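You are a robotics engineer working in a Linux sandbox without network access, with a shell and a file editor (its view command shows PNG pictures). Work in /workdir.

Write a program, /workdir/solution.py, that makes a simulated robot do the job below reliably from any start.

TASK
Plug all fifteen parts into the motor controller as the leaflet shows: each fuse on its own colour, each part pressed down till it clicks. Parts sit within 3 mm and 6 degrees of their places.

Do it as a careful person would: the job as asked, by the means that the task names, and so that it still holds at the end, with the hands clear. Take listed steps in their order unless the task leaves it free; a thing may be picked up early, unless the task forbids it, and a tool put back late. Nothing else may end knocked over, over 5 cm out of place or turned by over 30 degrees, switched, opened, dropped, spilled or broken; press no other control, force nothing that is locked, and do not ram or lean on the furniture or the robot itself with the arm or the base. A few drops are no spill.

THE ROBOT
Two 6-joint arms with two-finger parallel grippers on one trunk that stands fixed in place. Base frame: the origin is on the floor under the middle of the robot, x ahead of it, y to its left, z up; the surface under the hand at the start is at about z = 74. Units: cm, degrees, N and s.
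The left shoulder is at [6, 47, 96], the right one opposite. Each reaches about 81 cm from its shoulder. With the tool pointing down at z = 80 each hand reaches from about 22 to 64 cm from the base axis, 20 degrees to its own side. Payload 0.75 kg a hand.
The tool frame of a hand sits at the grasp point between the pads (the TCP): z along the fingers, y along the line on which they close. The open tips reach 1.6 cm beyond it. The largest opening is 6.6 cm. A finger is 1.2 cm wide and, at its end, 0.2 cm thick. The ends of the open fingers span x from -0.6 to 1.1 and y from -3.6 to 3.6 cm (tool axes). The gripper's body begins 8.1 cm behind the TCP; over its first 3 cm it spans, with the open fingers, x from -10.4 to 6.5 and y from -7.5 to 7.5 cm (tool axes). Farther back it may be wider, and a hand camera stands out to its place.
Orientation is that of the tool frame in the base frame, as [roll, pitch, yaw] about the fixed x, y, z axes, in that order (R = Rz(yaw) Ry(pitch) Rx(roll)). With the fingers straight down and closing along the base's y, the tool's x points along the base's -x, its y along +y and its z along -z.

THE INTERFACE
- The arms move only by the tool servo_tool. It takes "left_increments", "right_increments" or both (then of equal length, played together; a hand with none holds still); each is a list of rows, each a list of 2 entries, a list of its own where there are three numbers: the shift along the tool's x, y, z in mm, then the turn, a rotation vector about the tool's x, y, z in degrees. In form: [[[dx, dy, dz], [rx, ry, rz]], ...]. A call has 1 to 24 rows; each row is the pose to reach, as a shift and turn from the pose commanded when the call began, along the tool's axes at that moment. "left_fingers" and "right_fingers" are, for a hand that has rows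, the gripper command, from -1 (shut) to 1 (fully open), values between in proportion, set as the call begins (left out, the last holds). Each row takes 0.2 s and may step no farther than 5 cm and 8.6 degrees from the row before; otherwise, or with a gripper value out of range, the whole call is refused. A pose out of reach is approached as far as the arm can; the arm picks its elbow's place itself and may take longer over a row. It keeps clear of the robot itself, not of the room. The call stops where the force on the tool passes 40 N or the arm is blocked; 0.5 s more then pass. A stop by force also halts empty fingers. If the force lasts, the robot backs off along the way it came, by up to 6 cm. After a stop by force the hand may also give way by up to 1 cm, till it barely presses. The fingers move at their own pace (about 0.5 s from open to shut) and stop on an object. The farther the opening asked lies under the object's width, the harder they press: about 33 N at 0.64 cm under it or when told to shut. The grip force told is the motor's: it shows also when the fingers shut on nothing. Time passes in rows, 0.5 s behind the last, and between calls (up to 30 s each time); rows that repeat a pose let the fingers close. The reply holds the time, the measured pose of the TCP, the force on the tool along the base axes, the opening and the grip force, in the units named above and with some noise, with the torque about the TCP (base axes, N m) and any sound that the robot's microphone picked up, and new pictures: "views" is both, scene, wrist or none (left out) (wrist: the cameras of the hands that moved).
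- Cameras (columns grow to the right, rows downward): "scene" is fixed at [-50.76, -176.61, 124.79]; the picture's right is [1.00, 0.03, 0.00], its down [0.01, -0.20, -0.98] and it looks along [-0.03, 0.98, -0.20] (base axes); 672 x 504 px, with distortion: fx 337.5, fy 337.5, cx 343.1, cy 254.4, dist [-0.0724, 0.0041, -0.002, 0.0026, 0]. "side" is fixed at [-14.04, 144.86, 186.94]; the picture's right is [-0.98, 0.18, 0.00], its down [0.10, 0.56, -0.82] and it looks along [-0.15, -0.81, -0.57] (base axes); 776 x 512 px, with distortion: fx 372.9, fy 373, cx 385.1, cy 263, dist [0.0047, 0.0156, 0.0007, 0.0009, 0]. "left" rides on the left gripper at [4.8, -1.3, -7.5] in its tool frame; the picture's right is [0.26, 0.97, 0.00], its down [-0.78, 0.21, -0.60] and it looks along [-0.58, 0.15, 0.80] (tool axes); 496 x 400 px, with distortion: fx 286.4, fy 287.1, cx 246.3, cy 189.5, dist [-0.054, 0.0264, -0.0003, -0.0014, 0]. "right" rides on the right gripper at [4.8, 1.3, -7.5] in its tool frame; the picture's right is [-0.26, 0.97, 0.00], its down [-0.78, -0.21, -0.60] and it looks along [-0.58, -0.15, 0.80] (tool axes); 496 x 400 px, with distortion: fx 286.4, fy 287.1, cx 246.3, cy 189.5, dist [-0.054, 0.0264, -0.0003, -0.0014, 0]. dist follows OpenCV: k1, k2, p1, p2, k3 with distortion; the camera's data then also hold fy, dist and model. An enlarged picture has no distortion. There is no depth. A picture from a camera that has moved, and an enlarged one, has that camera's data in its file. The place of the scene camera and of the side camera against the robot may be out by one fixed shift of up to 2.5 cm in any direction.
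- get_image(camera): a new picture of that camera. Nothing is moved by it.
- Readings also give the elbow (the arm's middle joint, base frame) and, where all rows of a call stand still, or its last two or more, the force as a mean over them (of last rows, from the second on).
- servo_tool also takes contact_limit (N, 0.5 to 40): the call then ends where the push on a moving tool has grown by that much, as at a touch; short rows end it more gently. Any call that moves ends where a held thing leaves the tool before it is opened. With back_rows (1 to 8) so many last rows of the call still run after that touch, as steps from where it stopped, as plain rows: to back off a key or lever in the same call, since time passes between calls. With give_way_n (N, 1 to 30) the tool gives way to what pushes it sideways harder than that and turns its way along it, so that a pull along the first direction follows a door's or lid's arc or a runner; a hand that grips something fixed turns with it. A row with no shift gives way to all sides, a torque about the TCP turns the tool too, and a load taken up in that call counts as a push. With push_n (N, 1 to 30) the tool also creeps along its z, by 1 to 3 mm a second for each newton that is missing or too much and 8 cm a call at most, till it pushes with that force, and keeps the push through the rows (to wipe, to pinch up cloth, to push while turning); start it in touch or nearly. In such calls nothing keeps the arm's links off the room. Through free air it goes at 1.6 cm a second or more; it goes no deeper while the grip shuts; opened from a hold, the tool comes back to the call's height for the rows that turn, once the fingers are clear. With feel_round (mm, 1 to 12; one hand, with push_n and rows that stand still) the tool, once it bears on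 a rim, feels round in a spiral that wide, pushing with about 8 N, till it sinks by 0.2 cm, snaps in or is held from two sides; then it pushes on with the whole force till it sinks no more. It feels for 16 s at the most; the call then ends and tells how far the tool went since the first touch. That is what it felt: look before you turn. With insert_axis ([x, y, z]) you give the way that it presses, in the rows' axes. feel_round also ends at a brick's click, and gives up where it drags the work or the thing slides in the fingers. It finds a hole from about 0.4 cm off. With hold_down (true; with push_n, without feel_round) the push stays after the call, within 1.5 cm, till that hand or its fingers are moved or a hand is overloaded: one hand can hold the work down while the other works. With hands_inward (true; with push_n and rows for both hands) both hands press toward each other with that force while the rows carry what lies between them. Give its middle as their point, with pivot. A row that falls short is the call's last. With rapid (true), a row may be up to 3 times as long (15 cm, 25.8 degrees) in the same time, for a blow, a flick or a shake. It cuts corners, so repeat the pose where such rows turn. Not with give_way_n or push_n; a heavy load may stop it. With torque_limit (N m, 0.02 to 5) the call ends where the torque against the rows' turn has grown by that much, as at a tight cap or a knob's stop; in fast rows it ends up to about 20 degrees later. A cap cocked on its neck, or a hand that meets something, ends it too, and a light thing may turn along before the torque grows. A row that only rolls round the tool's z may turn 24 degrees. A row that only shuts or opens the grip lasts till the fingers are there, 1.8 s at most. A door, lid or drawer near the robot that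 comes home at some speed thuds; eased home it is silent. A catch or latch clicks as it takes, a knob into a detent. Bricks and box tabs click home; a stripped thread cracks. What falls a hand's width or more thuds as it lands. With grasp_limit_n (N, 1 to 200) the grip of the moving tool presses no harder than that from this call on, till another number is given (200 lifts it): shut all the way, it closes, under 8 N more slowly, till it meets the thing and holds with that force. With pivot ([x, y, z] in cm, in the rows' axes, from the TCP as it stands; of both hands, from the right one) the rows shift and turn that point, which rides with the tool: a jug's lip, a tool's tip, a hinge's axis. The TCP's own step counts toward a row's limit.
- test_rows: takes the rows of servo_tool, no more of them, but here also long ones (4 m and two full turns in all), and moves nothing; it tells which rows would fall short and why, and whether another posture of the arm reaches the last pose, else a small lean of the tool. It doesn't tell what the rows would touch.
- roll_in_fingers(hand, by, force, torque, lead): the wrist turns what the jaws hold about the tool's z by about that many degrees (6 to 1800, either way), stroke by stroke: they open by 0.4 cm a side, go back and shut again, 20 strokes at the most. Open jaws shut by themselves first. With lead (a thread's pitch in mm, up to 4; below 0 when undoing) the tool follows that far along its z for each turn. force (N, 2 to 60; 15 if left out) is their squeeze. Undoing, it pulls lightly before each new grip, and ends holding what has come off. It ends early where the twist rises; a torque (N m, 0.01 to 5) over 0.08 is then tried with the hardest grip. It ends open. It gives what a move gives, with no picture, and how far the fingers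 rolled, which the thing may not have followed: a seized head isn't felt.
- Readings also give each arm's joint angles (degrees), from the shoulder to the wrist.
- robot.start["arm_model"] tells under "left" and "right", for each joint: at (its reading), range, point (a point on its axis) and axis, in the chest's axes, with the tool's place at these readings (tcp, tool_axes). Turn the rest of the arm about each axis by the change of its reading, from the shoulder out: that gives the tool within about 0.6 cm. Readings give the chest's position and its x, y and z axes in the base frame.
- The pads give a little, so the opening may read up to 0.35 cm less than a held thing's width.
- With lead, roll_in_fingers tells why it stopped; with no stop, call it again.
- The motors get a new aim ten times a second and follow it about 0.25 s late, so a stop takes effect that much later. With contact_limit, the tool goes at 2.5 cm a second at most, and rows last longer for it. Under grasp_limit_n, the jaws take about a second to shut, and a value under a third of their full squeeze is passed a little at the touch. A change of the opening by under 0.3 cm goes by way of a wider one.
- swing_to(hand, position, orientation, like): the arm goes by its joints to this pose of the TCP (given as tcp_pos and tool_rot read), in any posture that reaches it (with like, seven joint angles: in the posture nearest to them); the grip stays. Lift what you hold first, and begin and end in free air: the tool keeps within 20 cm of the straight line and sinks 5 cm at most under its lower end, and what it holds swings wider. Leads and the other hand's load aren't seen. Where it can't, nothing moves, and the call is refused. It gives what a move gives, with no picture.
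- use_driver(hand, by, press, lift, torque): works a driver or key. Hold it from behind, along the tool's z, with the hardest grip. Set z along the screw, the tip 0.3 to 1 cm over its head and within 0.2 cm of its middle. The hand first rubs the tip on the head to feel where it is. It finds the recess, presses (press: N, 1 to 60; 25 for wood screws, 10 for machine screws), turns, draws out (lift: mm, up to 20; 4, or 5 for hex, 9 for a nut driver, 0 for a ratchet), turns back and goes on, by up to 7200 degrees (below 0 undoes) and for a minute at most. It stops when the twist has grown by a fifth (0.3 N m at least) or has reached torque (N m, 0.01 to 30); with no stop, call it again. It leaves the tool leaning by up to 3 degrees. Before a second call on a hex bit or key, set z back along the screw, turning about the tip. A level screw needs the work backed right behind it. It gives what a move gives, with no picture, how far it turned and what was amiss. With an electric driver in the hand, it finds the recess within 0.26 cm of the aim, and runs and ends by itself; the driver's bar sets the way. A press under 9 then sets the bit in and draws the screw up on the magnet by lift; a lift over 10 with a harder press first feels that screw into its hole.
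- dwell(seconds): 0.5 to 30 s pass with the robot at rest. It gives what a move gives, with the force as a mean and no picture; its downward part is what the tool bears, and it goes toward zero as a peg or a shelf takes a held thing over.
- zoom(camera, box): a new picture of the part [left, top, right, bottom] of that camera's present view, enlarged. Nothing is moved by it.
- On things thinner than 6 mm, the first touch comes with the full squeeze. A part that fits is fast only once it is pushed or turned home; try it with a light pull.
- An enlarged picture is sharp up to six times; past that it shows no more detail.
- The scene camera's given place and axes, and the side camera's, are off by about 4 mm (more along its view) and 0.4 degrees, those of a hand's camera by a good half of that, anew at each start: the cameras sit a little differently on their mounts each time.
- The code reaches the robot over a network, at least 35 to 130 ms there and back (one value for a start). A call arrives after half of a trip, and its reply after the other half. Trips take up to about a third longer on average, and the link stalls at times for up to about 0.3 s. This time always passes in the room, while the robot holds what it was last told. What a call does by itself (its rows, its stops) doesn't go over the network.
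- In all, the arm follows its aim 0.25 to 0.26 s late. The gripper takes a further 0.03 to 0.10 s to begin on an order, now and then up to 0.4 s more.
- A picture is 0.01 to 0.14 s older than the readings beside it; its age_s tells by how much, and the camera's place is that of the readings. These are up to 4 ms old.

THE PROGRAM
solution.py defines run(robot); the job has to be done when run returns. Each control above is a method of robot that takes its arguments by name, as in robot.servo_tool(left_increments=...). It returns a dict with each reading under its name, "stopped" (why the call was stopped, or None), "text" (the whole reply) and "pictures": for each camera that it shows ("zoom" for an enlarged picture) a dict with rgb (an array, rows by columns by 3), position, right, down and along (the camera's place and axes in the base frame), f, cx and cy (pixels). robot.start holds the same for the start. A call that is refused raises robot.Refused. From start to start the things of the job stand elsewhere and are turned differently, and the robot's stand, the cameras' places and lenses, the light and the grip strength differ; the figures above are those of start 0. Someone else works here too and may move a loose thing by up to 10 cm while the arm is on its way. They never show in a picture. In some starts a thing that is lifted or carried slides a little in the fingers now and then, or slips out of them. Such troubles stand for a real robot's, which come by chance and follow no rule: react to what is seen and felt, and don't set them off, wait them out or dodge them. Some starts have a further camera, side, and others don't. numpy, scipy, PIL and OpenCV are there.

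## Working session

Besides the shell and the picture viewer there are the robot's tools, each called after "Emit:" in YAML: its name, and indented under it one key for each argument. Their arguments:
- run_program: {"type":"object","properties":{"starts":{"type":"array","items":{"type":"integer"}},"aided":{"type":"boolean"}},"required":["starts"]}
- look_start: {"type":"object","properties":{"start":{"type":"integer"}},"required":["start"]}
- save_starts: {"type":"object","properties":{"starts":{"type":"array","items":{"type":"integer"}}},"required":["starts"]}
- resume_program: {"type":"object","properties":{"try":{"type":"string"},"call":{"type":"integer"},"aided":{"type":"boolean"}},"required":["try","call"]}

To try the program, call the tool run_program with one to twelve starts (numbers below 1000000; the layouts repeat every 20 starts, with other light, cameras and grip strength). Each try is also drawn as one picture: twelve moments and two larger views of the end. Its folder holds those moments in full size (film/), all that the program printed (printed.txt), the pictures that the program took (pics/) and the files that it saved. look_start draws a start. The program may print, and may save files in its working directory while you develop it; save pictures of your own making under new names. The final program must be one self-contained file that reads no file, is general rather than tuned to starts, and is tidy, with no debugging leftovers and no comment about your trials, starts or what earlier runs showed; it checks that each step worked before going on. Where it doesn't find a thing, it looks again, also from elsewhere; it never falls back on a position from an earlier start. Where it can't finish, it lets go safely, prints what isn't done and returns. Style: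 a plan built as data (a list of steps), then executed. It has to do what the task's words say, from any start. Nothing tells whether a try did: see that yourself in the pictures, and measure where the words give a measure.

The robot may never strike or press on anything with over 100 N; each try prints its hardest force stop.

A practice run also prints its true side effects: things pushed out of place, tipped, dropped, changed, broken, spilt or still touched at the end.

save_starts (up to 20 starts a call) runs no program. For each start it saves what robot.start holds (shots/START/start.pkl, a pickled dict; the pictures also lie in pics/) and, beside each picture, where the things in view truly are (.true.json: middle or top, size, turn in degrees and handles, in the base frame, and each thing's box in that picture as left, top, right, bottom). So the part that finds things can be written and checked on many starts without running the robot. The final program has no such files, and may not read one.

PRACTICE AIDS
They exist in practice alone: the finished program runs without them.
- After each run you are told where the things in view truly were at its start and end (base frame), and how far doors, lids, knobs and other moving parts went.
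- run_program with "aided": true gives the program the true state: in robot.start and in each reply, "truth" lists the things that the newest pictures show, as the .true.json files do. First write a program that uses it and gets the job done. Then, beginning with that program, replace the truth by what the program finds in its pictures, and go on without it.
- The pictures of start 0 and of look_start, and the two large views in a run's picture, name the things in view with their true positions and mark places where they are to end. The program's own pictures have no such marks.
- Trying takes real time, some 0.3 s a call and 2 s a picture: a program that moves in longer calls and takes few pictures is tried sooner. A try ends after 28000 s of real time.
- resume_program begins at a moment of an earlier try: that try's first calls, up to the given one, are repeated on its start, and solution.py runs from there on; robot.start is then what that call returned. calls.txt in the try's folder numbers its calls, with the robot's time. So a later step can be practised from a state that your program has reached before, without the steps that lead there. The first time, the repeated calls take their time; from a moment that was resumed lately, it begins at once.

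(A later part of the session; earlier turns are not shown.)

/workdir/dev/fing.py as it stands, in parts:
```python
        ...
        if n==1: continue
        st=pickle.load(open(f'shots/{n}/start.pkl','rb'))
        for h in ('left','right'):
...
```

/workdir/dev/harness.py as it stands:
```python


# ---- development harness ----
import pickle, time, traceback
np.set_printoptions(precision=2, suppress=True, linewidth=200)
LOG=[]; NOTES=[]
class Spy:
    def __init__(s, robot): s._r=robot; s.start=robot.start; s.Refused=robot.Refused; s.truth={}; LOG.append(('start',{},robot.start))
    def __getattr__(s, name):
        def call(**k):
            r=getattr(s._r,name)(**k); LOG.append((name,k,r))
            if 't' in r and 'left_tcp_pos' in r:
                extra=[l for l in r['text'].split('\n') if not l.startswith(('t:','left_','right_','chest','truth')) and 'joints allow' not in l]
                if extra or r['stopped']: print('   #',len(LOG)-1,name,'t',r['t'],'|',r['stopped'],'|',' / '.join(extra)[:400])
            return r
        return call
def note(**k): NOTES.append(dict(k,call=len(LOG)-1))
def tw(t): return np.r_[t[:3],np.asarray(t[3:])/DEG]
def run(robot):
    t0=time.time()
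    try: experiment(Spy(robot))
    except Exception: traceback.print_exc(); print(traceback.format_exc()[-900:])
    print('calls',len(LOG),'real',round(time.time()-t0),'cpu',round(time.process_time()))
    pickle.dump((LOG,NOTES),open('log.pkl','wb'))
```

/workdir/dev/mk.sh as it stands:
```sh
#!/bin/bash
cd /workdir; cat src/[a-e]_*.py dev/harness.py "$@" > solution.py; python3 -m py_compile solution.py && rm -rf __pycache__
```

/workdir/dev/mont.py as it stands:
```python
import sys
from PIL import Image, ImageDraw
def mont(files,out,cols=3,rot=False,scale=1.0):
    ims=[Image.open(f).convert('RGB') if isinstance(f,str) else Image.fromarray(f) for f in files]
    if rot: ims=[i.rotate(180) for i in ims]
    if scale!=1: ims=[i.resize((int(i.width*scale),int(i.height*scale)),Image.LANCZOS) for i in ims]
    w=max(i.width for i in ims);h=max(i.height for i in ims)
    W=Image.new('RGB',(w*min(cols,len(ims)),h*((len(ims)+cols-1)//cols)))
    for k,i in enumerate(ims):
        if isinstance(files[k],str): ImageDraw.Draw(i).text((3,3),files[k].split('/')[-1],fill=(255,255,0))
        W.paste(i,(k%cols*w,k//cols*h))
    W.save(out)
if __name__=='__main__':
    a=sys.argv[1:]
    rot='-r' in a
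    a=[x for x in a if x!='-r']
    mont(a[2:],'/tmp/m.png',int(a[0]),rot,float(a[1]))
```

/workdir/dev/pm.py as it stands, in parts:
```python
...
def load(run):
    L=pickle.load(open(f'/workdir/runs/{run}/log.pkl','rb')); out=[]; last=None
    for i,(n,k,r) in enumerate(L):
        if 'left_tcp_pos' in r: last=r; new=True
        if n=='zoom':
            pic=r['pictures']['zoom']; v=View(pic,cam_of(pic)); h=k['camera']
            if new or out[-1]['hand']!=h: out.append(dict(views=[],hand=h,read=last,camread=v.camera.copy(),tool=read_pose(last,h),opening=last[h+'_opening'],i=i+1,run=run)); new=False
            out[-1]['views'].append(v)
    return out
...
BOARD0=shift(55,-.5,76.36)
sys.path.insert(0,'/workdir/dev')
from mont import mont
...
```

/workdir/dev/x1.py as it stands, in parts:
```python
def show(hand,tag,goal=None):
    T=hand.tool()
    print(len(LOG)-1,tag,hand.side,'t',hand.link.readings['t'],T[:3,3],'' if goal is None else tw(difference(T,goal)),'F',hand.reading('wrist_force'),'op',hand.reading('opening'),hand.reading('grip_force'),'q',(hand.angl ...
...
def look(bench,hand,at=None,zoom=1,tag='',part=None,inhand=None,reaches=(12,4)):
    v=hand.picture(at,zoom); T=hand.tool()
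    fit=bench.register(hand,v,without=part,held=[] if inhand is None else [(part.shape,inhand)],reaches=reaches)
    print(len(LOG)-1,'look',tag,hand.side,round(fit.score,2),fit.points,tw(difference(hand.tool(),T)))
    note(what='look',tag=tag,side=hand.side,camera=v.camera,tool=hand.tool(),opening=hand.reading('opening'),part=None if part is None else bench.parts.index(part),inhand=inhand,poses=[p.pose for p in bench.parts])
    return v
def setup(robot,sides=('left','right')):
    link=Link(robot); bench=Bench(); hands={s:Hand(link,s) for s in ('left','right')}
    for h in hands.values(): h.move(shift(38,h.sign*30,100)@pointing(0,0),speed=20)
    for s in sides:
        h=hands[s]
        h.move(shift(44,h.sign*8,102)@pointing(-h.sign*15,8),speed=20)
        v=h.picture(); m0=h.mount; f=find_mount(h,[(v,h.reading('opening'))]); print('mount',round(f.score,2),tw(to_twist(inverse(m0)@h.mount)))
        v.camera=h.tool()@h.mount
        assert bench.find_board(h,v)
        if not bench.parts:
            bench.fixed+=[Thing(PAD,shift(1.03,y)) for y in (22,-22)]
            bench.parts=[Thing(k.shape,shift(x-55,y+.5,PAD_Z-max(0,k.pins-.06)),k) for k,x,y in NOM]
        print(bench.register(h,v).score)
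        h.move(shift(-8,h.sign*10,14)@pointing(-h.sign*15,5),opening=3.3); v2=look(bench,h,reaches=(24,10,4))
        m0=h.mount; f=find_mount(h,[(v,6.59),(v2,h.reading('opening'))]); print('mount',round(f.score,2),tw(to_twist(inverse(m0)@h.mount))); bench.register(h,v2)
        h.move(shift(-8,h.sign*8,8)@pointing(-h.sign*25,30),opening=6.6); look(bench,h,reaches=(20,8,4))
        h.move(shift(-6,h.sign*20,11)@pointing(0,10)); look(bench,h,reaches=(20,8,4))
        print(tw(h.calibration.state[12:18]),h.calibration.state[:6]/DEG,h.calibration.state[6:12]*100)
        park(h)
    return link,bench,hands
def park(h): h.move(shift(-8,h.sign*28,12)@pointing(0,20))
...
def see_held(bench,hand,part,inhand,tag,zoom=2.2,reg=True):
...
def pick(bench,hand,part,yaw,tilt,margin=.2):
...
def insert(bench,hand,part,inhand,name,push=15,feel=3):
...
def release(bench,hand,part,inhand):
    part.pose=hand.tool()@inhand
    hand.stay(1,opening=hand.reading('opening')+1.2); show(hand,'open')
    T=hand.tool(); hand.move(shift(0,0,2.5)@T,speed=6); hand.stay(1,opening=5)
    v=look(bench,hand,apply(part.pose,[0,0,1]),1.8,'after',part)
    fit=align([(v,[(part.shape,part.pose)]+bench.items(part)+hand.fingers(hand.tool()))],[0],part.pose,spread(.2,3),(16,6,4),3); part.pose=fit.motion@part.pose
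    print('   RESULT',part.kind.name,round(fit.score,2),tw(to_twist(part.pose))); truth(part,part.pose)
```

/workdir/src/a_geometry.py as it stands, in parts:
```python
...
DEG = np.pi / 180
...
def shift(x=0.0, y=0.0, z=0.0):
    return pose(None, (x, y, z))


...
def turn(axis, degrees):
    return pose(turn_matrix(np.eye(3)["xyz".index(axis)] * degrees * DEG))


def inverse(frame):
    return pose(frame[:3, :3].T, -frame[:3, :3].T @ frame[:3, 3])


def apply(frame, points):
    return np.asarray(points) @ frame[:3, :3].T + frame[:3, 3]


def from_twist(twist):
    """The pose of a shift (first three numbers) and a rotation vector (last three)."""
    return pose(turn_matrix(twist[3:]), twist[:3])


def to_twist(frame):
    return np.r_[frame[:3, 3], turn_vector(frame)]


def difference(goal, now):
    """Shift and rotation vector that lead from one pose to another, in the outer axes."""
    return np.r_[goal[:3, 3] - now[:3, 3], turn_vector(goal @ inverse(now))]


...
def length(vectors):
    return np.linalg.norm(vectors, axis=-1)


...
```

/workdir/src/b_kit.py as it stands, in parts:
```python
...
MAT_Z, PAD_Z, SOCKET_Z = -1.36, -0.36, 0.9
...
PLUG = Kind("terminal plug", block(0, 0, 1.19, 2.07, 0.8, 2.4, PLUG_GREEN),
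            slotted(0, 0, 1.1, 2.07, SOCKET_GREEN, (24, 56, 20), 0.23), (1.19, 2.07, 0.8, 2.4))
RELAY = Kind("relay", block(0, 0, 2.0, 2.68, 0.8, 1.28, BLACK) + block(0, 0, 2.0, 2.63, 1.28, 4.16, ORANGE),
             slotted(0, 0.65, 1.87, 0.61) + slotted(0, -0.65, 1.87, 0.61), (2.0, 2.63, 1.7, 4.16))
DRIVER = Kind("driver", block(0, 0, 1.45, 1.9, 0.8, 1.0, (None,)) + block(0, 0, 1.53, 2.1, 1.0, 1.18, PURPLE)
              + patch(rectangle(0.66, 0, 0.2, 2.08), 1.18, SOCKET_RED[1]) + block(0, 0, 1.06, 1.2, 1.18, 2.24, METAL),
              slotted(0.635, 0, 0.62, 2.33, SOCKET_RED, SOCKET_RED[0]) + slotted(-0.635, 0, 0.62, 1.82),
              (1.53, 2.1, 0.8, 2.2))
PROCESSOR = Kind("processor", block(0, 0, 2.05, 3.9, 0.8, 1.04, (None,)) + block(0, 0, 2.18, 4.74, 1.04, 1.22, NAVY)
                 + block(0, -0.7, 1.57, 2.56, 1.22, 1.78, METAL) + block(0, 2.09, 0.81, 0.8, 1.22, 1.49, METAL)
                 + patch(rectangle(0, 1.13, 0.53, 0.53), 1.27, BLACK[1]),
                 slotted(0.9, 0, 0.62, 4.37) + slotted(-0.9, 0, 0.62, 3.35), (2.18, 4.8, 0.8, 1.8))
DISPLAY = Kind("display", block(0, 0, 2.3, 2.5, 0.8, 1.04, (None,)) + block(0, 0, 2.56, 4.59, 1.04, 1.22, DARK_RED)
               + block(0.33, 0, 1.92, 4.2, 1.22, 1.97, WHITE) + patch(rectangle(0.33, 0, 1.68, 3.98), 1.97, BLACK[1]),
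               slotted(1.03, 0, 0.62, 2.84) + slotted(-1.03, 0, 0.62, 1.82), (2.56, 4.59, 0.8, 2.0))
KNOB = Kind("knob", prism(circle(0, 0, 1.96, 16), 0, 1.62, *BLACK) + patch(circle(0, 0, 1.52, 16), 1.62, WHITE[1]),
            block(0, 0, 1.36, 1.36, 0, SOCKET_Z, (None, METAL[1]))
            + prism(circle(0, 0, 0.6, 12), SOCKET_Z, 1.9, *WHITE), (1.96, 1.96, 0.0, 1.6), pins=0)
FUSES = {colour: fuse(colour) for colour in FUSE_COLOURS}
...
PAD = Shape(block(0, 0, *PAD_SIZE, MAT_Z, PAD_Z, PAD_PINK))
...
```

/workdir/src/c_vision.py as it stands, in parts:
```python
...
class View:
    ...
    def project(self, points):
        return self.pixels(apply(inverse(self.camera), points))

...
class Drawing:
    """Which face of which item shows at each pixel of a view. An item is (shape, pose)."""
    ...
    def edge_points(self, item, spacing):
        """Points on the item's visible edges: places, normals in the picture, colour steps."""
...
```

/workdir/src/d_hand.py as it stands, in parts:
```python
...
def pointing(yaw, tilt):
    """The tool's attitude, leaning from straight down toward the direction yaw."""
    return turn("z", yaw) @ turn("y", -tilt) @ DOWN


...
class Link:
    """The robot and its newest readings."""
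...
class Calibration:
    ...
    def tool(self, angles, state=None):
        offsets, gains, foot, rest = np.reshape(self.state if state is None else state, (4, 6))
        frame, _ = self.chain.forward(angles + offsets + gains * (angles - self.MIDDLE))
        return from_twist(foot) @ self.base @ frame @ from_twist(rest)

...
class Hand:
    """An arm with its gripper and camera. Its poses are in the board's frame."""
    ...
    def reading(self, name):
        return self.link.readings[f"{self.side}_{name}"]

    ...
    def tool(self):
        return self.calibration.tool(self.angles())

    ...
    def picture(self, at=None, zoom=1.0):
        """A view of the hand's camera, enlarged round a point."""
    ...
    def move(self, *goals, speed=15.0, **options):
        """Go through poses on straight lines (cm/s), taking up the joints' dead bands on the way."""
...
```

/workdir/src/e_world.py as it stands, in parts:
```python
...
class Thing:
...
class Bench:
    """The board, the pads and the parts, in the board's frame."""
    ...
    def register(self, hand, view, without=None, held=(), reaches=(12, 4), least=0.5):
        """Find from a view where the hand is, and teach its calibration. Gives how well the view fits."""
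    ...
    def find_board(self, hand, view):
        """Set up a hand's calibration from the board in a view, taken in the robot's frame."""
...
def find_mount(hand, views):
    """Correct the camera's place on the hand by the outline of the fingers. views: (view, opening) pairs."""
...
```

View /tmp/m.png

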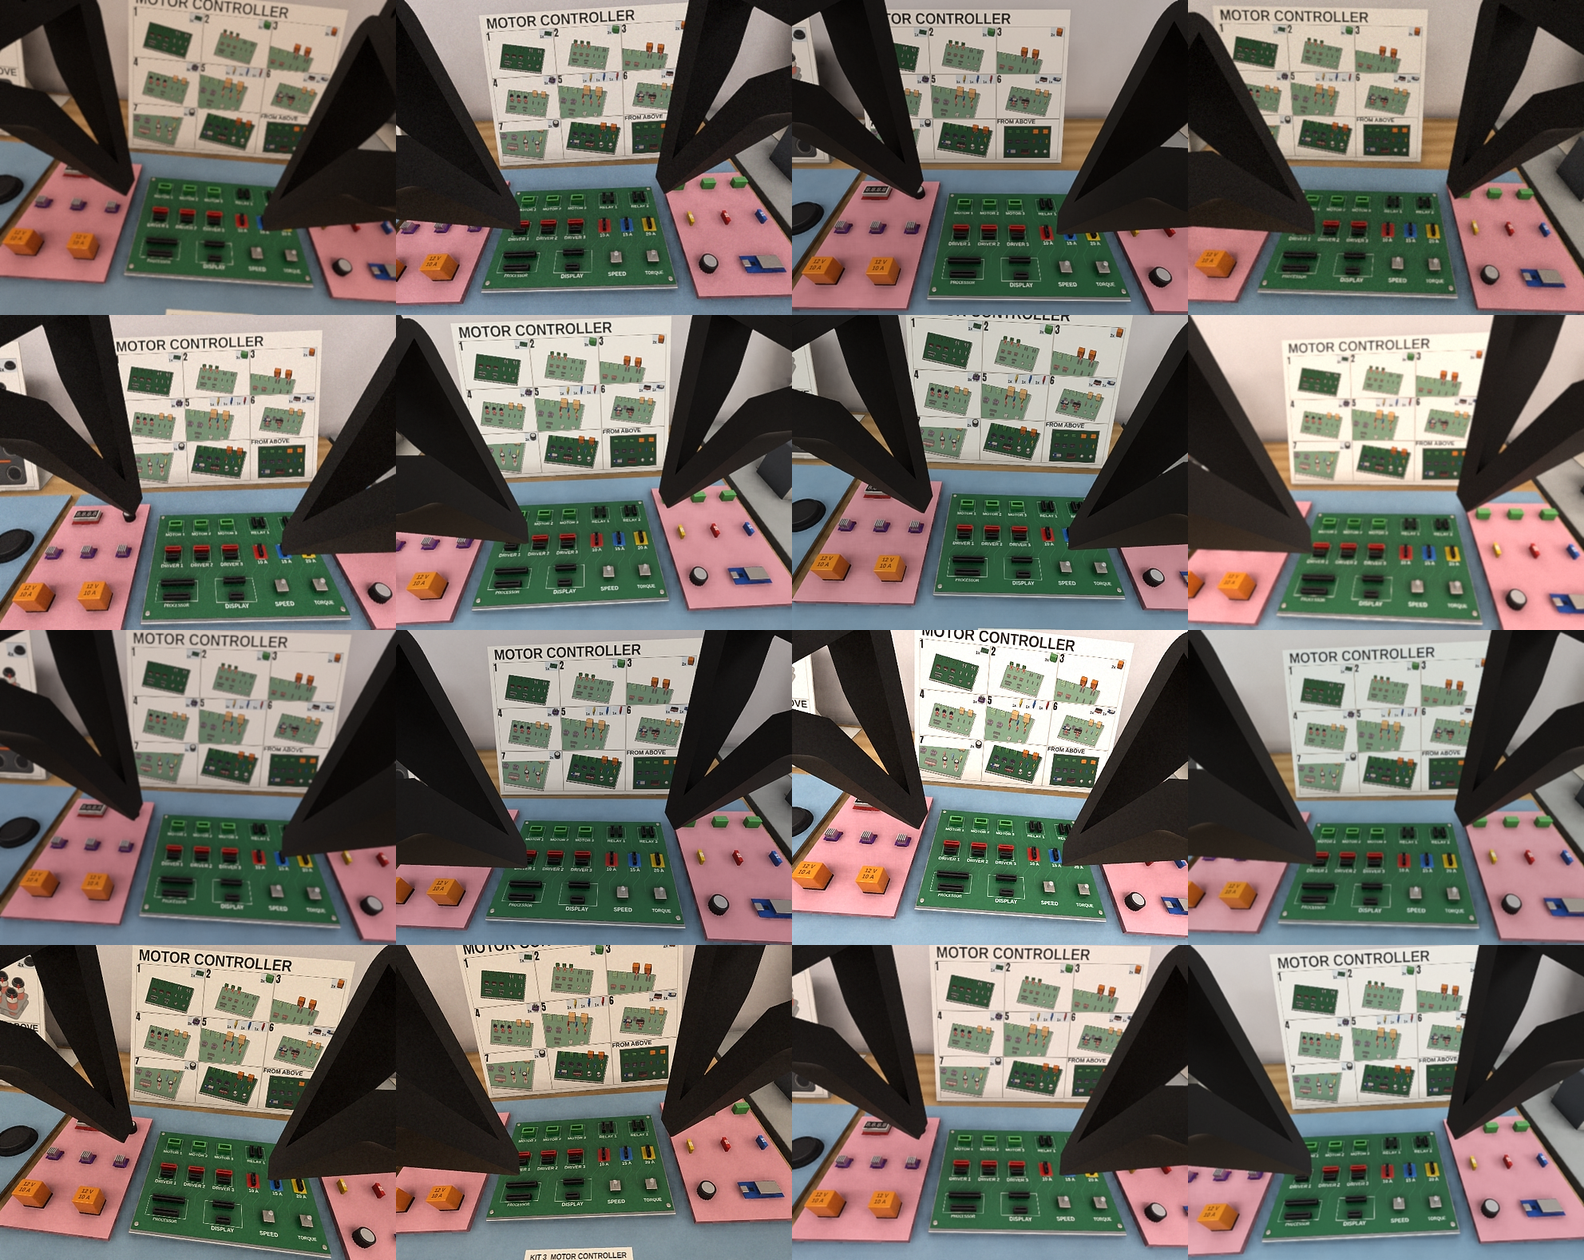

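```bash
cd /workdir && cat > dev/lib.py <<'EOF'
import glob,sys,pickle,time
for _f in sorted(glob.glob('/workdir/src/*.py')): exec(compile(open(_f).read(),_f,'exec'))
sys.path.insert(0,'/workdir/dev')
from mont import mont
np.set_printoptions(precision=2,suppress=True,linewidth=200)
def tw(t): return np.r_[t[:3],np.asarray(t[3:])/DEG]
NOM=[(PROCESSOR,49,-24.25),(DISPLAY,63,24.5),(DRIVER,56,26.9),(DRIVER,56,21.6),(DRIVER,56,16.3),(PLUG,63,-17.3),(PLUG,63,-22.6),(PLUG,63,-27.9),(RELAY,49,25),(RELAY,49,17.5),(FUSES['red'],56,-22.6),(FUSES['blue'],56,-27.9),(FUSES['yellow'],56,-17.3),(KNOB,63,17),(KNOB,49,-17.3)]
def loadlog(run): return pickle.load(open(f'/workdir/runs/{run}/log.pkl','rb'))
class Replay:
    def __init__(s,L): s.L=L; s.start=L[0][2]; s.link=Link(s)
    def seek(s,i):
        s.i=i; s.link.readings=[r for n,k,r in s.L[:i+1] if 'left_tcp_pos' in r][-1]
    def zoom(s,**k): return s.L[s.i][2]
    def zooms(s,side=None): return [i for i,(n,k,r) in enumerate(s.L) if n=='zoom' and side in (None,k['camera'])]
def overlay(view,items,movers=None,scale=1,rot=True,spacing=3,text=None,gamma=1.0):
    d=Drawing(view,items); im=cv2.resize((255*(np.clip(view.rgb,0,255)/255)**gamma).astype(np.uint8),None,fx=scale,fy=scale,interpolation=cv2.INTER_CUBIC)
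    for i in (range(len(items)) if movers is None else movers):
        for u in view.project(d.edge_points(i,spacing)[0]):
            u=np.round((u+.5)*scale-.5).astype(int); im[u[1],u[0]]=(0,255,255) if i else (255,255,0)
    im=np.ascontiguousarray(im[::-1,::-1]) if rot else im
    if text: cv2.putText(im,text,(4,16),0,.55,(255,255,0),1)
    return im
EOF
cat > /tmp/t.py <<'EOF'
exec(open('/workdir/dev/lib.py').read())
for n in (0,2,3,4,5,6,7,8):
    r=Replay(loadlog(f'008_start{n}')[0])
    for s in ('left','right'):
        r.seek(0); h=Hand(r.link,s); z=r.zooms(s); b=Bench(); r.seek(z[0]); v=h.picture(); m0=h.mount; f=find_mount(h,[(v,6.59)]); m1=h.mount
        r.seek(z[1]); v2=h.picture(); h.mount=m0; f2=find_mount(h,[(v,6.59),(v2,3.3)]); r.seek(z[0]); v.camera=h.tool()@h.mount
        print(n,s,round(f2.score,2),tw(to_twist(inverse(m0)@h.mount)),tw(to_twist(inverse(m1)@h.mount)),end=' ')
        if not b.find_board(h,v): continue
        b.fixed+=[Thing(PAD,shift(1.03,y)) for y in (22,-22)]
        b.parts=[Thing(k.shape,shift(x-55,y+.5,PAD_Z-max(0,k.pins-.06)),k) for k,x,y in NOM]
        out=[]
        for i in z:
            r.seek(i); v=h.picture(); T=h.tool(); t=time.time(); f=b.register(h,v,reaches=(20,8,4)); d=tw(difference(h.tool(),T)); out.append(f'{f.score:.2f}/{length(d[:3]):.2f}/{length(d[3:]):.2f}')
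        print('    ',*out,round(time.time()-t,2),h.calibration.state[:6]/DEG,inverse(from_twist(h.calibration.state[12:18])@h.calibration.base)[:3,3])
EOF
python3 /tmp/t.py
```

```text
0 left 0.82 [-0.16  0.04 -0.43 -0.04  0.04 -0.19] [-0.01 -0.    0.01 -0.01  0.01 -0.02] board [0.31, 0.7]
     0.77/0.24/0.41 0.77/0.48/0.61 0.76/0.35/0.49 0.76/0.21/0.50 0.74/0.19/0.36 0.07 [-0.08 -0.61  0.18  2.86  0.28  2.15] [54.21 -1.48 76.54]
0 right 0.86 [-0.32 -0.07 -0.11 -0.04 -0.02 -0.06] [-0.    0.01  0.    0.03  0.01  0.  ] board [0.83, 0.38]
     0.82/0.29/0.37 0.83/0.41/0.45 0.83/0.09/0.34 0.81/0.29/0.29 0.81/0.13/0.21 0.06 [ 0.   -0.51 -0.14 -0.74 -0.37  1.59] [55.66 -0.97 76.81]
2 left 0.83 [-0.19  0.08 -0.01  0.09  0.07 -0.21] [-0.01  0.01  0.01  0.05  0.03 -0.  ] board [0.78, 0.3]
     0.82/0.23/0.58 0.82/0.25/0.20 0.78/0.27/0.45 0.80/0.03/0.31 0.74/0.10/0.29 0.06 [ 0.15 -0.26  0.45 -2.38  1.26  0.99] [54.7   0.12 76.31]
2 right 0.85 [-0.22  0.07 -0.44 -0.1  -0.03 -0.19] [ 0.    0.01  0.01  0.03 -0.01 -0.01] board [0.33, 0.74]
     0.78/0.41/0.70 0.77/0.31/0.35 0.83/0.28/1.04 0.78/0.15/0.16 0.82/0.13/0.42 0.06 [ 0.05 -0.21 -0.44 -1.93  2.02 -0.33] [55.08 -1.18 76.78]
3 left 0.9 [ 0.37  0.17  0.25 -0.06  0.18 -0.14] [-0.01  0.01  0.01  0.07  0.05  0.01] board [0.74, 0.25, 0.61, 0.59]
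     0.81/0.13/0.45 0.79/0.17/0.17 0.80/0.24/0.36 0.79/0.17/0.17 0.74/0.06/0.33 0.06 [ 0.2  -0.09  0.39 -4.67  0.6   0.39] [55.37  0.76 76.46]
3 right 0.83 [ 0.16  0.01 -0.36 -0.    0.02  0.28] [ 0.01  0.    0.01  0.01 -0.02  0.02] board [0.79, 0.33]
     0.81/0.35/0.57 0.82/0.41/0.43 0.85/0.14/0.19 0.77/0.18/0.21 0.82/0.05/0.26 0.06 [-0.   -0.08 -0.48 -0.86  1.75  2.15] [54.81 -0.82 76.71]
4 left 0.87 [0.21 0.09 0.   0.06 0.06 0.03] [-0.01  0.01  0.01  0.06  0.03 -0.  ] board [0.32, 0.74, 0.52, 0.61]
     0.80/0.24/0.40 0.77/0.07/0.63 0.78/0.19/0.19 0.81/0.14/0.19 0.76/0.09/0.28 0.06 [-0.06 -0.4   0.1   2.22  2.41  0.22] [53.61 -1.25 76.34]
4 right 0.86 [ 0.04  0.07  0.72 -0.07 -0.05  0.33] [-0.    0.01  0.01  0.09  0.02  0.03] board [0.27, 0.69]
     0.77/0.32/0.51 0.77/0.10/0.64 0.77/0.14/0.48 0.75/0.18/0.10 0.79/0.09/0.46 0.06 [ 0.03 -0.47 -0.14 -2.34 -1.58 -1.48] [56.24 -1.36 76.91]
5 left 0.85 [ 0.39 -0.28  0.22  0.02  0.06  0.11] [-0.    0.02  0.01  0.09 -0.   -0.01] board [0.28, 0.76]
     0.78/0.23/0.51 0.76/0.54/0.41 0.76/0.21/0.63 0.77/0.05/0.31 0.73/0.07/0.51 0.07 [ 0.29 -0.2   0.04 -1.01  1.37  3.45] [54.41 -0.46 76.43]
5 right 0.87 [ 0.22  0.09  0.11  0.03 -0.01  0.04] [ 0.    0.01  0.01  0.06 -0.01 -0.  ] board [0.31, 0.8, 0.19, 0.37]
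     0.83/0.31/0.47 0.82/0.13/0.38 0.83/0.19/0.58 0.78/0.33/0.06 0.80/0.10/0.34 0.06 [-0.1  -0.41 -0.41 -1.03 -1.39 -1.91] [56.06 -1.07 76.9 ]
6 left 0.85 [-0.03  0.11 -0.02 -0.02  0.06 -0.08] [-0.01  0.01  0.01  0.03  0.03 -0.  ] board [0.32, 0.78]
     0.79/0.30/0.45 0.79/0.30/0.72 0.79/0.12/0.34 0.77/0.29/0.36 0.69/0.06/0.18 0.07 [-0.09 -0.52  0.38  2.61 -0.65  2.13] [54.23 -1.46 76.45]
6 right 0.86 [-0.03 -0.1   0.15 -0.11 -0.06 -0.1 ] [ 0.    0.01  0.01  0.06 -0.02  0.01] board [0.29, 0.74]
     0.79/0.23/0.31 0.79/0.16/0.54 0.82/0.13/0.42 0.76/0.26/0.16 0.79/0.05/0.12 0.06 [-0.   -0.47 -0.37 -1.39 -1.31 -0.27] [56.06 -1.03 76.91]
7 left 0.81 [-0.14  0.03 -0.02 -0.14 -0.01 -0.16] [-0.    0.    0.01 -0.01  0.01 -0.02] board [0.3, 0.82]
     0.82/0.13/0.34 0.79/0.88/0.46 0.79/0.45/0.89 0.80/0.06/0.46 0.76/0.15/0.27 0.07 [ 0.4  -0.43  0.24  0.08  0.56  5.97] [54.27 -0.87 76.57]
7 right 0.83 [ 0.06 -0.22  0.41  0.06 -0.07  0.08] [ 0.01  0.01  0.    0.07 -0.03 -0.01] board [0.8, 0.35]
     0.81/0.33/0.55 0.81/0.33/0.38 0.81/0.19/0.96 0.82/0.29/0.41 0.85/0.09/0.39 0.07 [-0.29 -0.48 -0.91  4.18  2.18 -0.11] [54.18  0.44 76.9 ]
8 left 0.85 [-0.04 -0.06 -0.17  0.03  0.03 -0.15] [-0.01  0.01  0.    0.03  0.02 -0.02] board [0.31, 0.77]
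     0.80/0.27/0.46 0.79/0.50/0.16 0.79/0.40/0.74 0.78/0.25/0.60 0.74/0.23/0.64 0.07 [ 0.   -0.56  0.1  -0.06  1.87  1.13] [54.62 -0.32 76.67]
8 right 0.84 [-0.3  -0.15 -0.18  0.03  0.06 -0.07] [-0.01  0.01  0.    0.05  0.05 -0.01] board [0.78, 0.29, 0.31, 0.31]
     0.78/0.30/0.44 0.77/0.49/0.51 0.81/0.11/0.54 0.79/0.23/0.31 0.80/0.32/0.59 0.06 [-0.06 -0.37 -0.04 -0.58  1.65  2.65] [55.03 -1.04 76.47]
```

```bash
cd /workdir && python3 - <<'EOF'
s=open('dev/x1.py').read()
s=s.replace("shift(44,h.sign*8,102)@pointing(-h.sign*15,8)","shift(43,h.sign*4,100)@pointing(-h.sign*15,12)")
s+='''
def inspect(bench,hand,other,part,inhand):
    T0=hand.tool()
    look(bench,hand,None,1,'holes',part,inhand)
    for k,yaw in enumerate((20,65)):
        P=shift(-10,0,10)@turn('z',-hand.sign*yaw)
        hand.move(P@inverse(inhand))
        if k==0: other.move(shift(-12,other.sign*7,8)@pointing(-other.sign*72,45),opening=6.6)
        v=other.picture(apply(hand.tool()@inhand,[0,0,1]),3.5)
        note(what='under',side=other.side,camera=v.camera,tool=other.tool(),holder=hand.tool(),opening=hand.reading('opening'),part=bench.parts.index(part),inhand=inhand)
    park(other); hand.move(shift(-9,hand.sign*6,8)@inverse(inhand))
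def which(robot):
    import glob
    return {(34.33,69.56):1}.get(tuple(robot.start['left_tcp_pos'][:2]))
'''
open('dev/x1.py','w').write(s)
import pickle
keys={tuple(pickle.load(open(f'shots/{n}/start.pkl','rb'))['left_tcp_pos']):n for n in range(20)}
s=open('dev/x1.py').read()
s=s[:s.index('def which')]+f'''def which(robot):
    K={keys}
    return K[min(K,key=lambda k:length(np.subtract(k,robot.start['left_tcp_pos'])))]
'''
open('dev/x1.py','w').write(s)
s=open('dev/harness.py').read()
s=s.replace("LOG=[]; NOTES=[]","""LOG=[]; NOTES=[]
import builtins
def print(*a,**k):
    with open('out.txt','a') as f: builtins.print(*a,file=f,**k)""").replace("    print('calls'","    builtins.print('calls'").replace("traceback.print_exc(); print(traceback.format_exc()[-900:])","print(traceback.format_exc()); builtins.print(traceback.format_exc()[-500:])")
open('dev/harness.py','w').write(s)
EOF
cat > dev/e1.py <<'EOF'
def experiment(robot):
    n=which(robot)
    link,bench,hands=setup(robot); L,R=hands['left'],hands['right']; P=bench.parts
    def do(h,i,yaw,tilt,name,margin=.2,back=False):
        o=L if h is R else R; p0=P[i].pose
        g=pick(bench,h,P[i],yaw,tilt,margin); inspect(bench,h,o,P[i],g)
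        if name: insert(bench,h,P[i],g,name)
        else:
            G=shift(-11.3,back,MAT_Z)@turn('z',-h.sign*10)@inverse(g); h.move(shift(0,0,4)@G); h.move(shift(0,0,1.5)@G,speed=6)
            g=see_held(bench,h,P[i],g,'mat',1.3); G=shift(-11.3,back,MAT_Z)@turn('z',-h.sign*10)@inverse(g)
            h.move(shift(0,0,.4)@G,speed=4); show(h,'low',G); h.move(shift(0,0,-.25)@G,speed=2); show(h,'down',G); release(bench,h,P[i],g)
        h.move(shift(0,0,4)@h.tool()); park(h)
    if n==1: do(R,12,0,30,'20 A'); do(R,14,20,15,'TORQUE',.4)
    if n==2: do(L,4,0,28,'DRIVER 1'); do(R,5,0,32,None,back=-2)
    if n==3: do(L,1,0,30,'DISPLAY',.15); do(L,9,0,25,None,back=2)
    if n==4: do(R,0,0,15,None,.15,back=-2); do(R,10,0,35,'10 A')
EOF
dev/mk.sh dev/x1.py dev/e1.py
```

```text
(no output)
```

Emit:
run_program:
  starts: [1,2,3,4]
  aided: true

```text
start 1: the program ran to its end; ended at 122 s after 97 calls; force stops 0; side effects: none; picture: runs/009_start1/film.png
truly, at the start (base frame, cm): processor module middle [49.0, -24.3, 76.1], turned -90.0 degrees; display module middle [63.0, 24.5, 76.2], turned -90.0 degrees; terminal plug middle [63.0, -17.3, 76.5], turned -90.0 degrees; terminal plug middle [63.0, -22.6, 76.5], turned -90.0 degrees; terminal plug middle [63.0, -27.9, 76.5], turned -90.0 degrees; plug-in relay middle [49.0, 25.0, 77.3], turned -90.0 degrees; plug-in relay middle [49.0, 17.5, 77.3], turned -90.0 degrees; encoder knob middle [63.0, 17.0, 76.8], turned -90.0 degrees; encoder knob middle [49.0, -17.3, 76.8], turned -90.0 degrees; cup carrier middle [52.5, 59.5, 76.9], turned -90.0 degrees; red patch lead middle [44.8, -58.8, 74.3]; cup practice board middle [56.0, 61.0, 75.5], turned -90.0 degrees; red patch plug middle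 [54.9, -63.3, 74.6], turned -90.0 degrees; small black lid middle [47.5, 44.7, 75.8], turned -90.0 degrees; carrier handle middle [66.5, 59.5, 81.1], turned -90.0 degrees; red patch plug middle [54.9, -54.3, 74.6], turned -90.0 degrees
truly, at the end (base frame, cm): processor module middle [48.8, -24.3, 76.1], turned -90.0 degrees; display module middle [63.0, 24.4, 76.2], turned -90.0 degrees; terminal plug middle [62.8, -17.4, 76.5], turned -90.0 degrees; terminal plug middle [62.8, -22.7, 76.5], turned -90.0 degrees; terminal plug middle [62.8, -28.0, 76.5], turned -90.0 degrees; plug-in relay middle [49.0, 24.9, 77.3], turned -90.0 degrees; plug-in relay middle [49.0, 17.4, 77.3], turned -90.0 degrees; red fuse middle [55.8, -22.7, 76.2], turned -90.0 degrees; blue fuse middle [55.8, -28.0, 76.2], turned -90.0 degrees; yellow fuse middle [55.5, -9.9, 77.0], turned -86.0 degrees; encoder knob middle [63.0, 16.9, 76.8], turned -90.0 degrees; encoder knob middle [49.8, -10.4, 78.1], turned -88.0 degrees; small black lid middle [46.8, 35.4, 75.8], turned -90.0 degrees; small black lid middle [58.5, 35.6, 75.8], turned -90.0 degrees; black patch plug middle [54.9, -39.8, 74.6], turned -90.0 degrees; small black lid middle [47.5, 44.7, 75.8], turned -90.0 degrees
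calls 98 real 192 cpu 4

start 2: the program ran to its end; ended at 120 s after 94 calls; force stops 2, the hardest at 40 N; side effects: none; picture: runs/009_start2/film.png
truly, at the start (base frame, cm): processor module middle [49.0, -24.3, 76.1], turned -90.0 degrees; display module middle [63.0, 24.5, 76.2], turned -90.0 degrees; terminal plug middle [63.0, -17.3, 76.5], turned -90.0 degrees; terminal plug middle [63.0, -22.6, 76.5], turned -90.0 degrees; terminal plug middle [63.0, -27.9, 76.5], turned -90.0 degrees; plug-in relay middle [49.0, 25.0, 77.3], turned -90.0 degrees; plug-in relay middle [49.0, 17.5, 77.3], turned -90.0 degrees; red fuse middle [56.0, -22.6, 76.2], turned -90.0 degrees; blue fuse middle [56.0, -27.9, 76.2], turned -90.0 degrees; yellow fuse middle [56.0, -17.3, 76.2], turned -90.0 degrees; encoder knob middle [63.0, 17.0, 76.8], turned -90.0 degrees; encoder knob middle [49.0, -17.3, 76.8], turned -90.0 degrees; cup carrier middle [52.5, 59.5, 76.9], turned -90.0 degrees; cup practice board middle [56.0, 61.0, 75.5], turned -90.0 degrees; carrier handle middle [66.5, 59.5, 81.1], turned -90.0 degrees; small black lid middle [47.5, 44.7, 75.8], turned -90.0 degrees
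truly, at the end (base frame, cm): processor module middle [44.6, -23.8, 76.1], turned -94.0 degrees; display module middle [62.1, 23.8, 76.2], turned -94.0 degrees; terminal plug middle [40.5, -2.1, 75.6], turned -89.0 degrees; terminal plug middle [58.7, -23.1, 76.5], turned -94.0 degrees; terminal plug middle [58.3, -28.4, 76.5], turned -94.0 degrees; plug-in relay middle [48.1, 25.3, 77.3], turned -94.0 degrees; plug-in relay middle [47.6, 17.8, 77.3], turned -94.0 degrees; red fuse middle [51.7, -22.7, 76.2], turned -94.0 degrees; blue fuse middle [51.3, -28.0, 76.2], turned -94.0 degrees; yellow fuse middle [52.1, -17.4, 76.2], turned -94.0 degrees; encoder knob middle [61.5, 16.3, 76.8], turned -94.0 degrees; small black lid middle [46.8, 35.4, 75.8], turned -90.0 degrees; small black lid middle [58.5, 35.6, 75.8], turned -90.0 degrees; black patch plug middle [54.9, -39.8, 74.6], turned -90.0 degrees; small black lid middle [47.5, 44.7, 75.8], turned -90.0 degrees; black patch lead middle [44.8, -44.3, 74.3]
calls 95 real 204 cpu 4

start 3: the program ran to its end; ended at 108 s after 90 calls; force stops 0; side effects: none; picture: runs/009_start3/film.png
truly, at the start (base frame, cm): processor module middle [49.0, -24.3, 76.1], turned -90.0 degrees; display module middle [63.0, 24.5, 76.2], turned -90.0 degrees; driver module middle [56.0, 26.9, 76.4], turned -90.0 degrees; driver module middle [56.0, 21.6, 76.4], turned -90.0 degrees; driver module middle [56.0, 16.3, 76.4], turned -90.0 degrees; terminal plug middle [63.0, -17.3, 76.5], turned -90.0 degrees; terminal plug middle [63.0, -22.6, 76.5], turned -90.0 degrees; terminal plug middle [63.0, -27.9, 76.5], turned -90.0 degrees; plug-in relay middle [49.0, 25.0, 77.3], turned -90.0 degrees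; plug-in relay middle [49.0, 17.5, 77.3], turned -90.0 degrees; red fuse middle [56.0, -22.6, 76.2], turned -90.0 degrees; blue fuse middle [56.0, -27.9, 76.2], turned -90.0 degrees; yellow fuse middle [56.0, -17.3, 76.2], turned -90.0 degrees; encoder knob middle [63.0, 17.0, 76.8], turned -90.0 degrees; encoder knob middle [49.0, -17.3, 76.8], turned -90.0 degrees; controller main board middle [55.0, -0.5, 76.7], turned -90.0 degrees
truly, at the end (base frame, cm): processor module middle [49.0, -24.2, 76.1], turned -90.0 degrees; display module middle [49.9, 0.2, 77.5], turned -90.0 degrees; driver module middle [55.7, 26.9, 76.4], turned -90.0 degrees; driver module middle [55.8, 21.6, 76.4], turned -90.0 degrees; driver module middle [55.8, 16.3, 76.4], turned -90.0 degrees; terminal plug middle [62.9, -17.2, 76.5], turned -90.0 degrees; terminal plug middle [63.0, -22.5, 76.5], turned -90.0 degrees; terminal plug middle [63.0, -27.8, 76.5], turned -90.0 degrees; plug-in relay middle [48.7, 25.0, 77.3], turned -90.0 degrees; plug-in relay middle [43.0, 1.3, 77.1], turned -100.0 degrees; red fuse middle [56.0, -22.6, 76.2], turned -90.0 degrees; blue fuse middle [56.0, -27.9, 76.2], turned -90.0 degrees; yellow fuse middle [55.9, -17.3, 76.2], turned -90.0 degrees; encoder knob middle [62.8, 17.1, 76.8], turned -90.0 degrees; encoder knob middle [48.9, -17.3, 76.8], turned -90.0 degrees; small black lid middle [46.8, 35.4, 75.8], turned -90.0 degrees
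calls 91 real 155 cpu 4

start 4: the program ran to its end; ended at 117 s after 87 calls; force stops 1, the hardest at 40 N; side effects: none; picture: runs/009_start4/film.png
truly, at the start (base frame, cm): processor module middle [49.0, -24.3, 76.1], turned -90.0 degrees; display module middle [63.0, 24.5, 76.2], turned -90.0 degrees; driver module middle [56.0, 26.9, 76.4], turned -90.0 degrees; driver module middle [56.0, 21.6, 76.4], turned -90.0 degrees; driver module middle [56.0, 16.3, 76.4], turned -90.0 degrees; terminal plug middle [63.0, -17.3, 76.5], turned -90.0 degrees; terminal plug middle [63.0, -22.6, 76.5], turned -90.0 degrees; terminal plug middle [63.0, -27.9, 76.5], turned -90.0 degrees; plug-in relay middle [49.0, 25.0, 77.3], turned -90.0 degrees; plug-in relay middle [49.0, 17.5, 77.3], turned -90.0 degrees; red fuse middle [56.0, -22.6, 76.2], turned -90.0 degrees; blue fuse middle [56.0, -27.9, 76.2], turned -90.0 degrees; yellow fuse middle [56.0, -17.3, 76.2], turned -90.0 degrees; encoder knob middle [63.0, 17.0, 76.8], turned -90.0 degrees; encoder knob middle [49.0, -17.3, 76.8], turned -90.0 degrees; controller main board middle [55.0, -0.5, 76.7], turned -90.0 degrees
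truly, at the end (base frame, cm): processor module middle [43.2, -2.5, 75.9], turned -88.0 degrees; display module middle [63.0, 24.4, 76.2], turned -90.0 degrees; driver module middle [56.0, 26.8, 76.4], turned -90.0 degrees; driver module middle [56.0, 21.5, 76.4], turned -90.0 degrees; driver module middle [56.0, 16.2, 76.4], turned -90.0 degrees; terminal plug middle [63.0, -17.4, 76.5], turned -90.0 degrees; terminal plug middle [63.0, -22.7, 76.5], turned -90.0 degrees; terminal plug middle [63.0, -28.0, 76.5], turned -90.0 degrees; plug-in relay middle [49.0, 24.9, 77.3], turned -90.0 degrees; plug-in relay middle [49.0, 17.4, 77.3], turned -90.0 degrees; red fuse middle [53.5, -4.9, 76.6], turned -86.0 degrees; blue fuse middle [56.0, -28.0, 76.2], turned -90.0 degrees; yellow fuse middle [56.0, -17.4, 76.2], turned -90.0 degrees; encoder knob middle [63.0, 16.9, 76.8], turned -90.0 degrees; encoder knob middle [49.0, -17.4, 76.8], turned -90.0 degrees; small black lid middle [46.8, 35.4, 75.8], turned -90.0 degrees
calls 88 real 187 cpu 4
```

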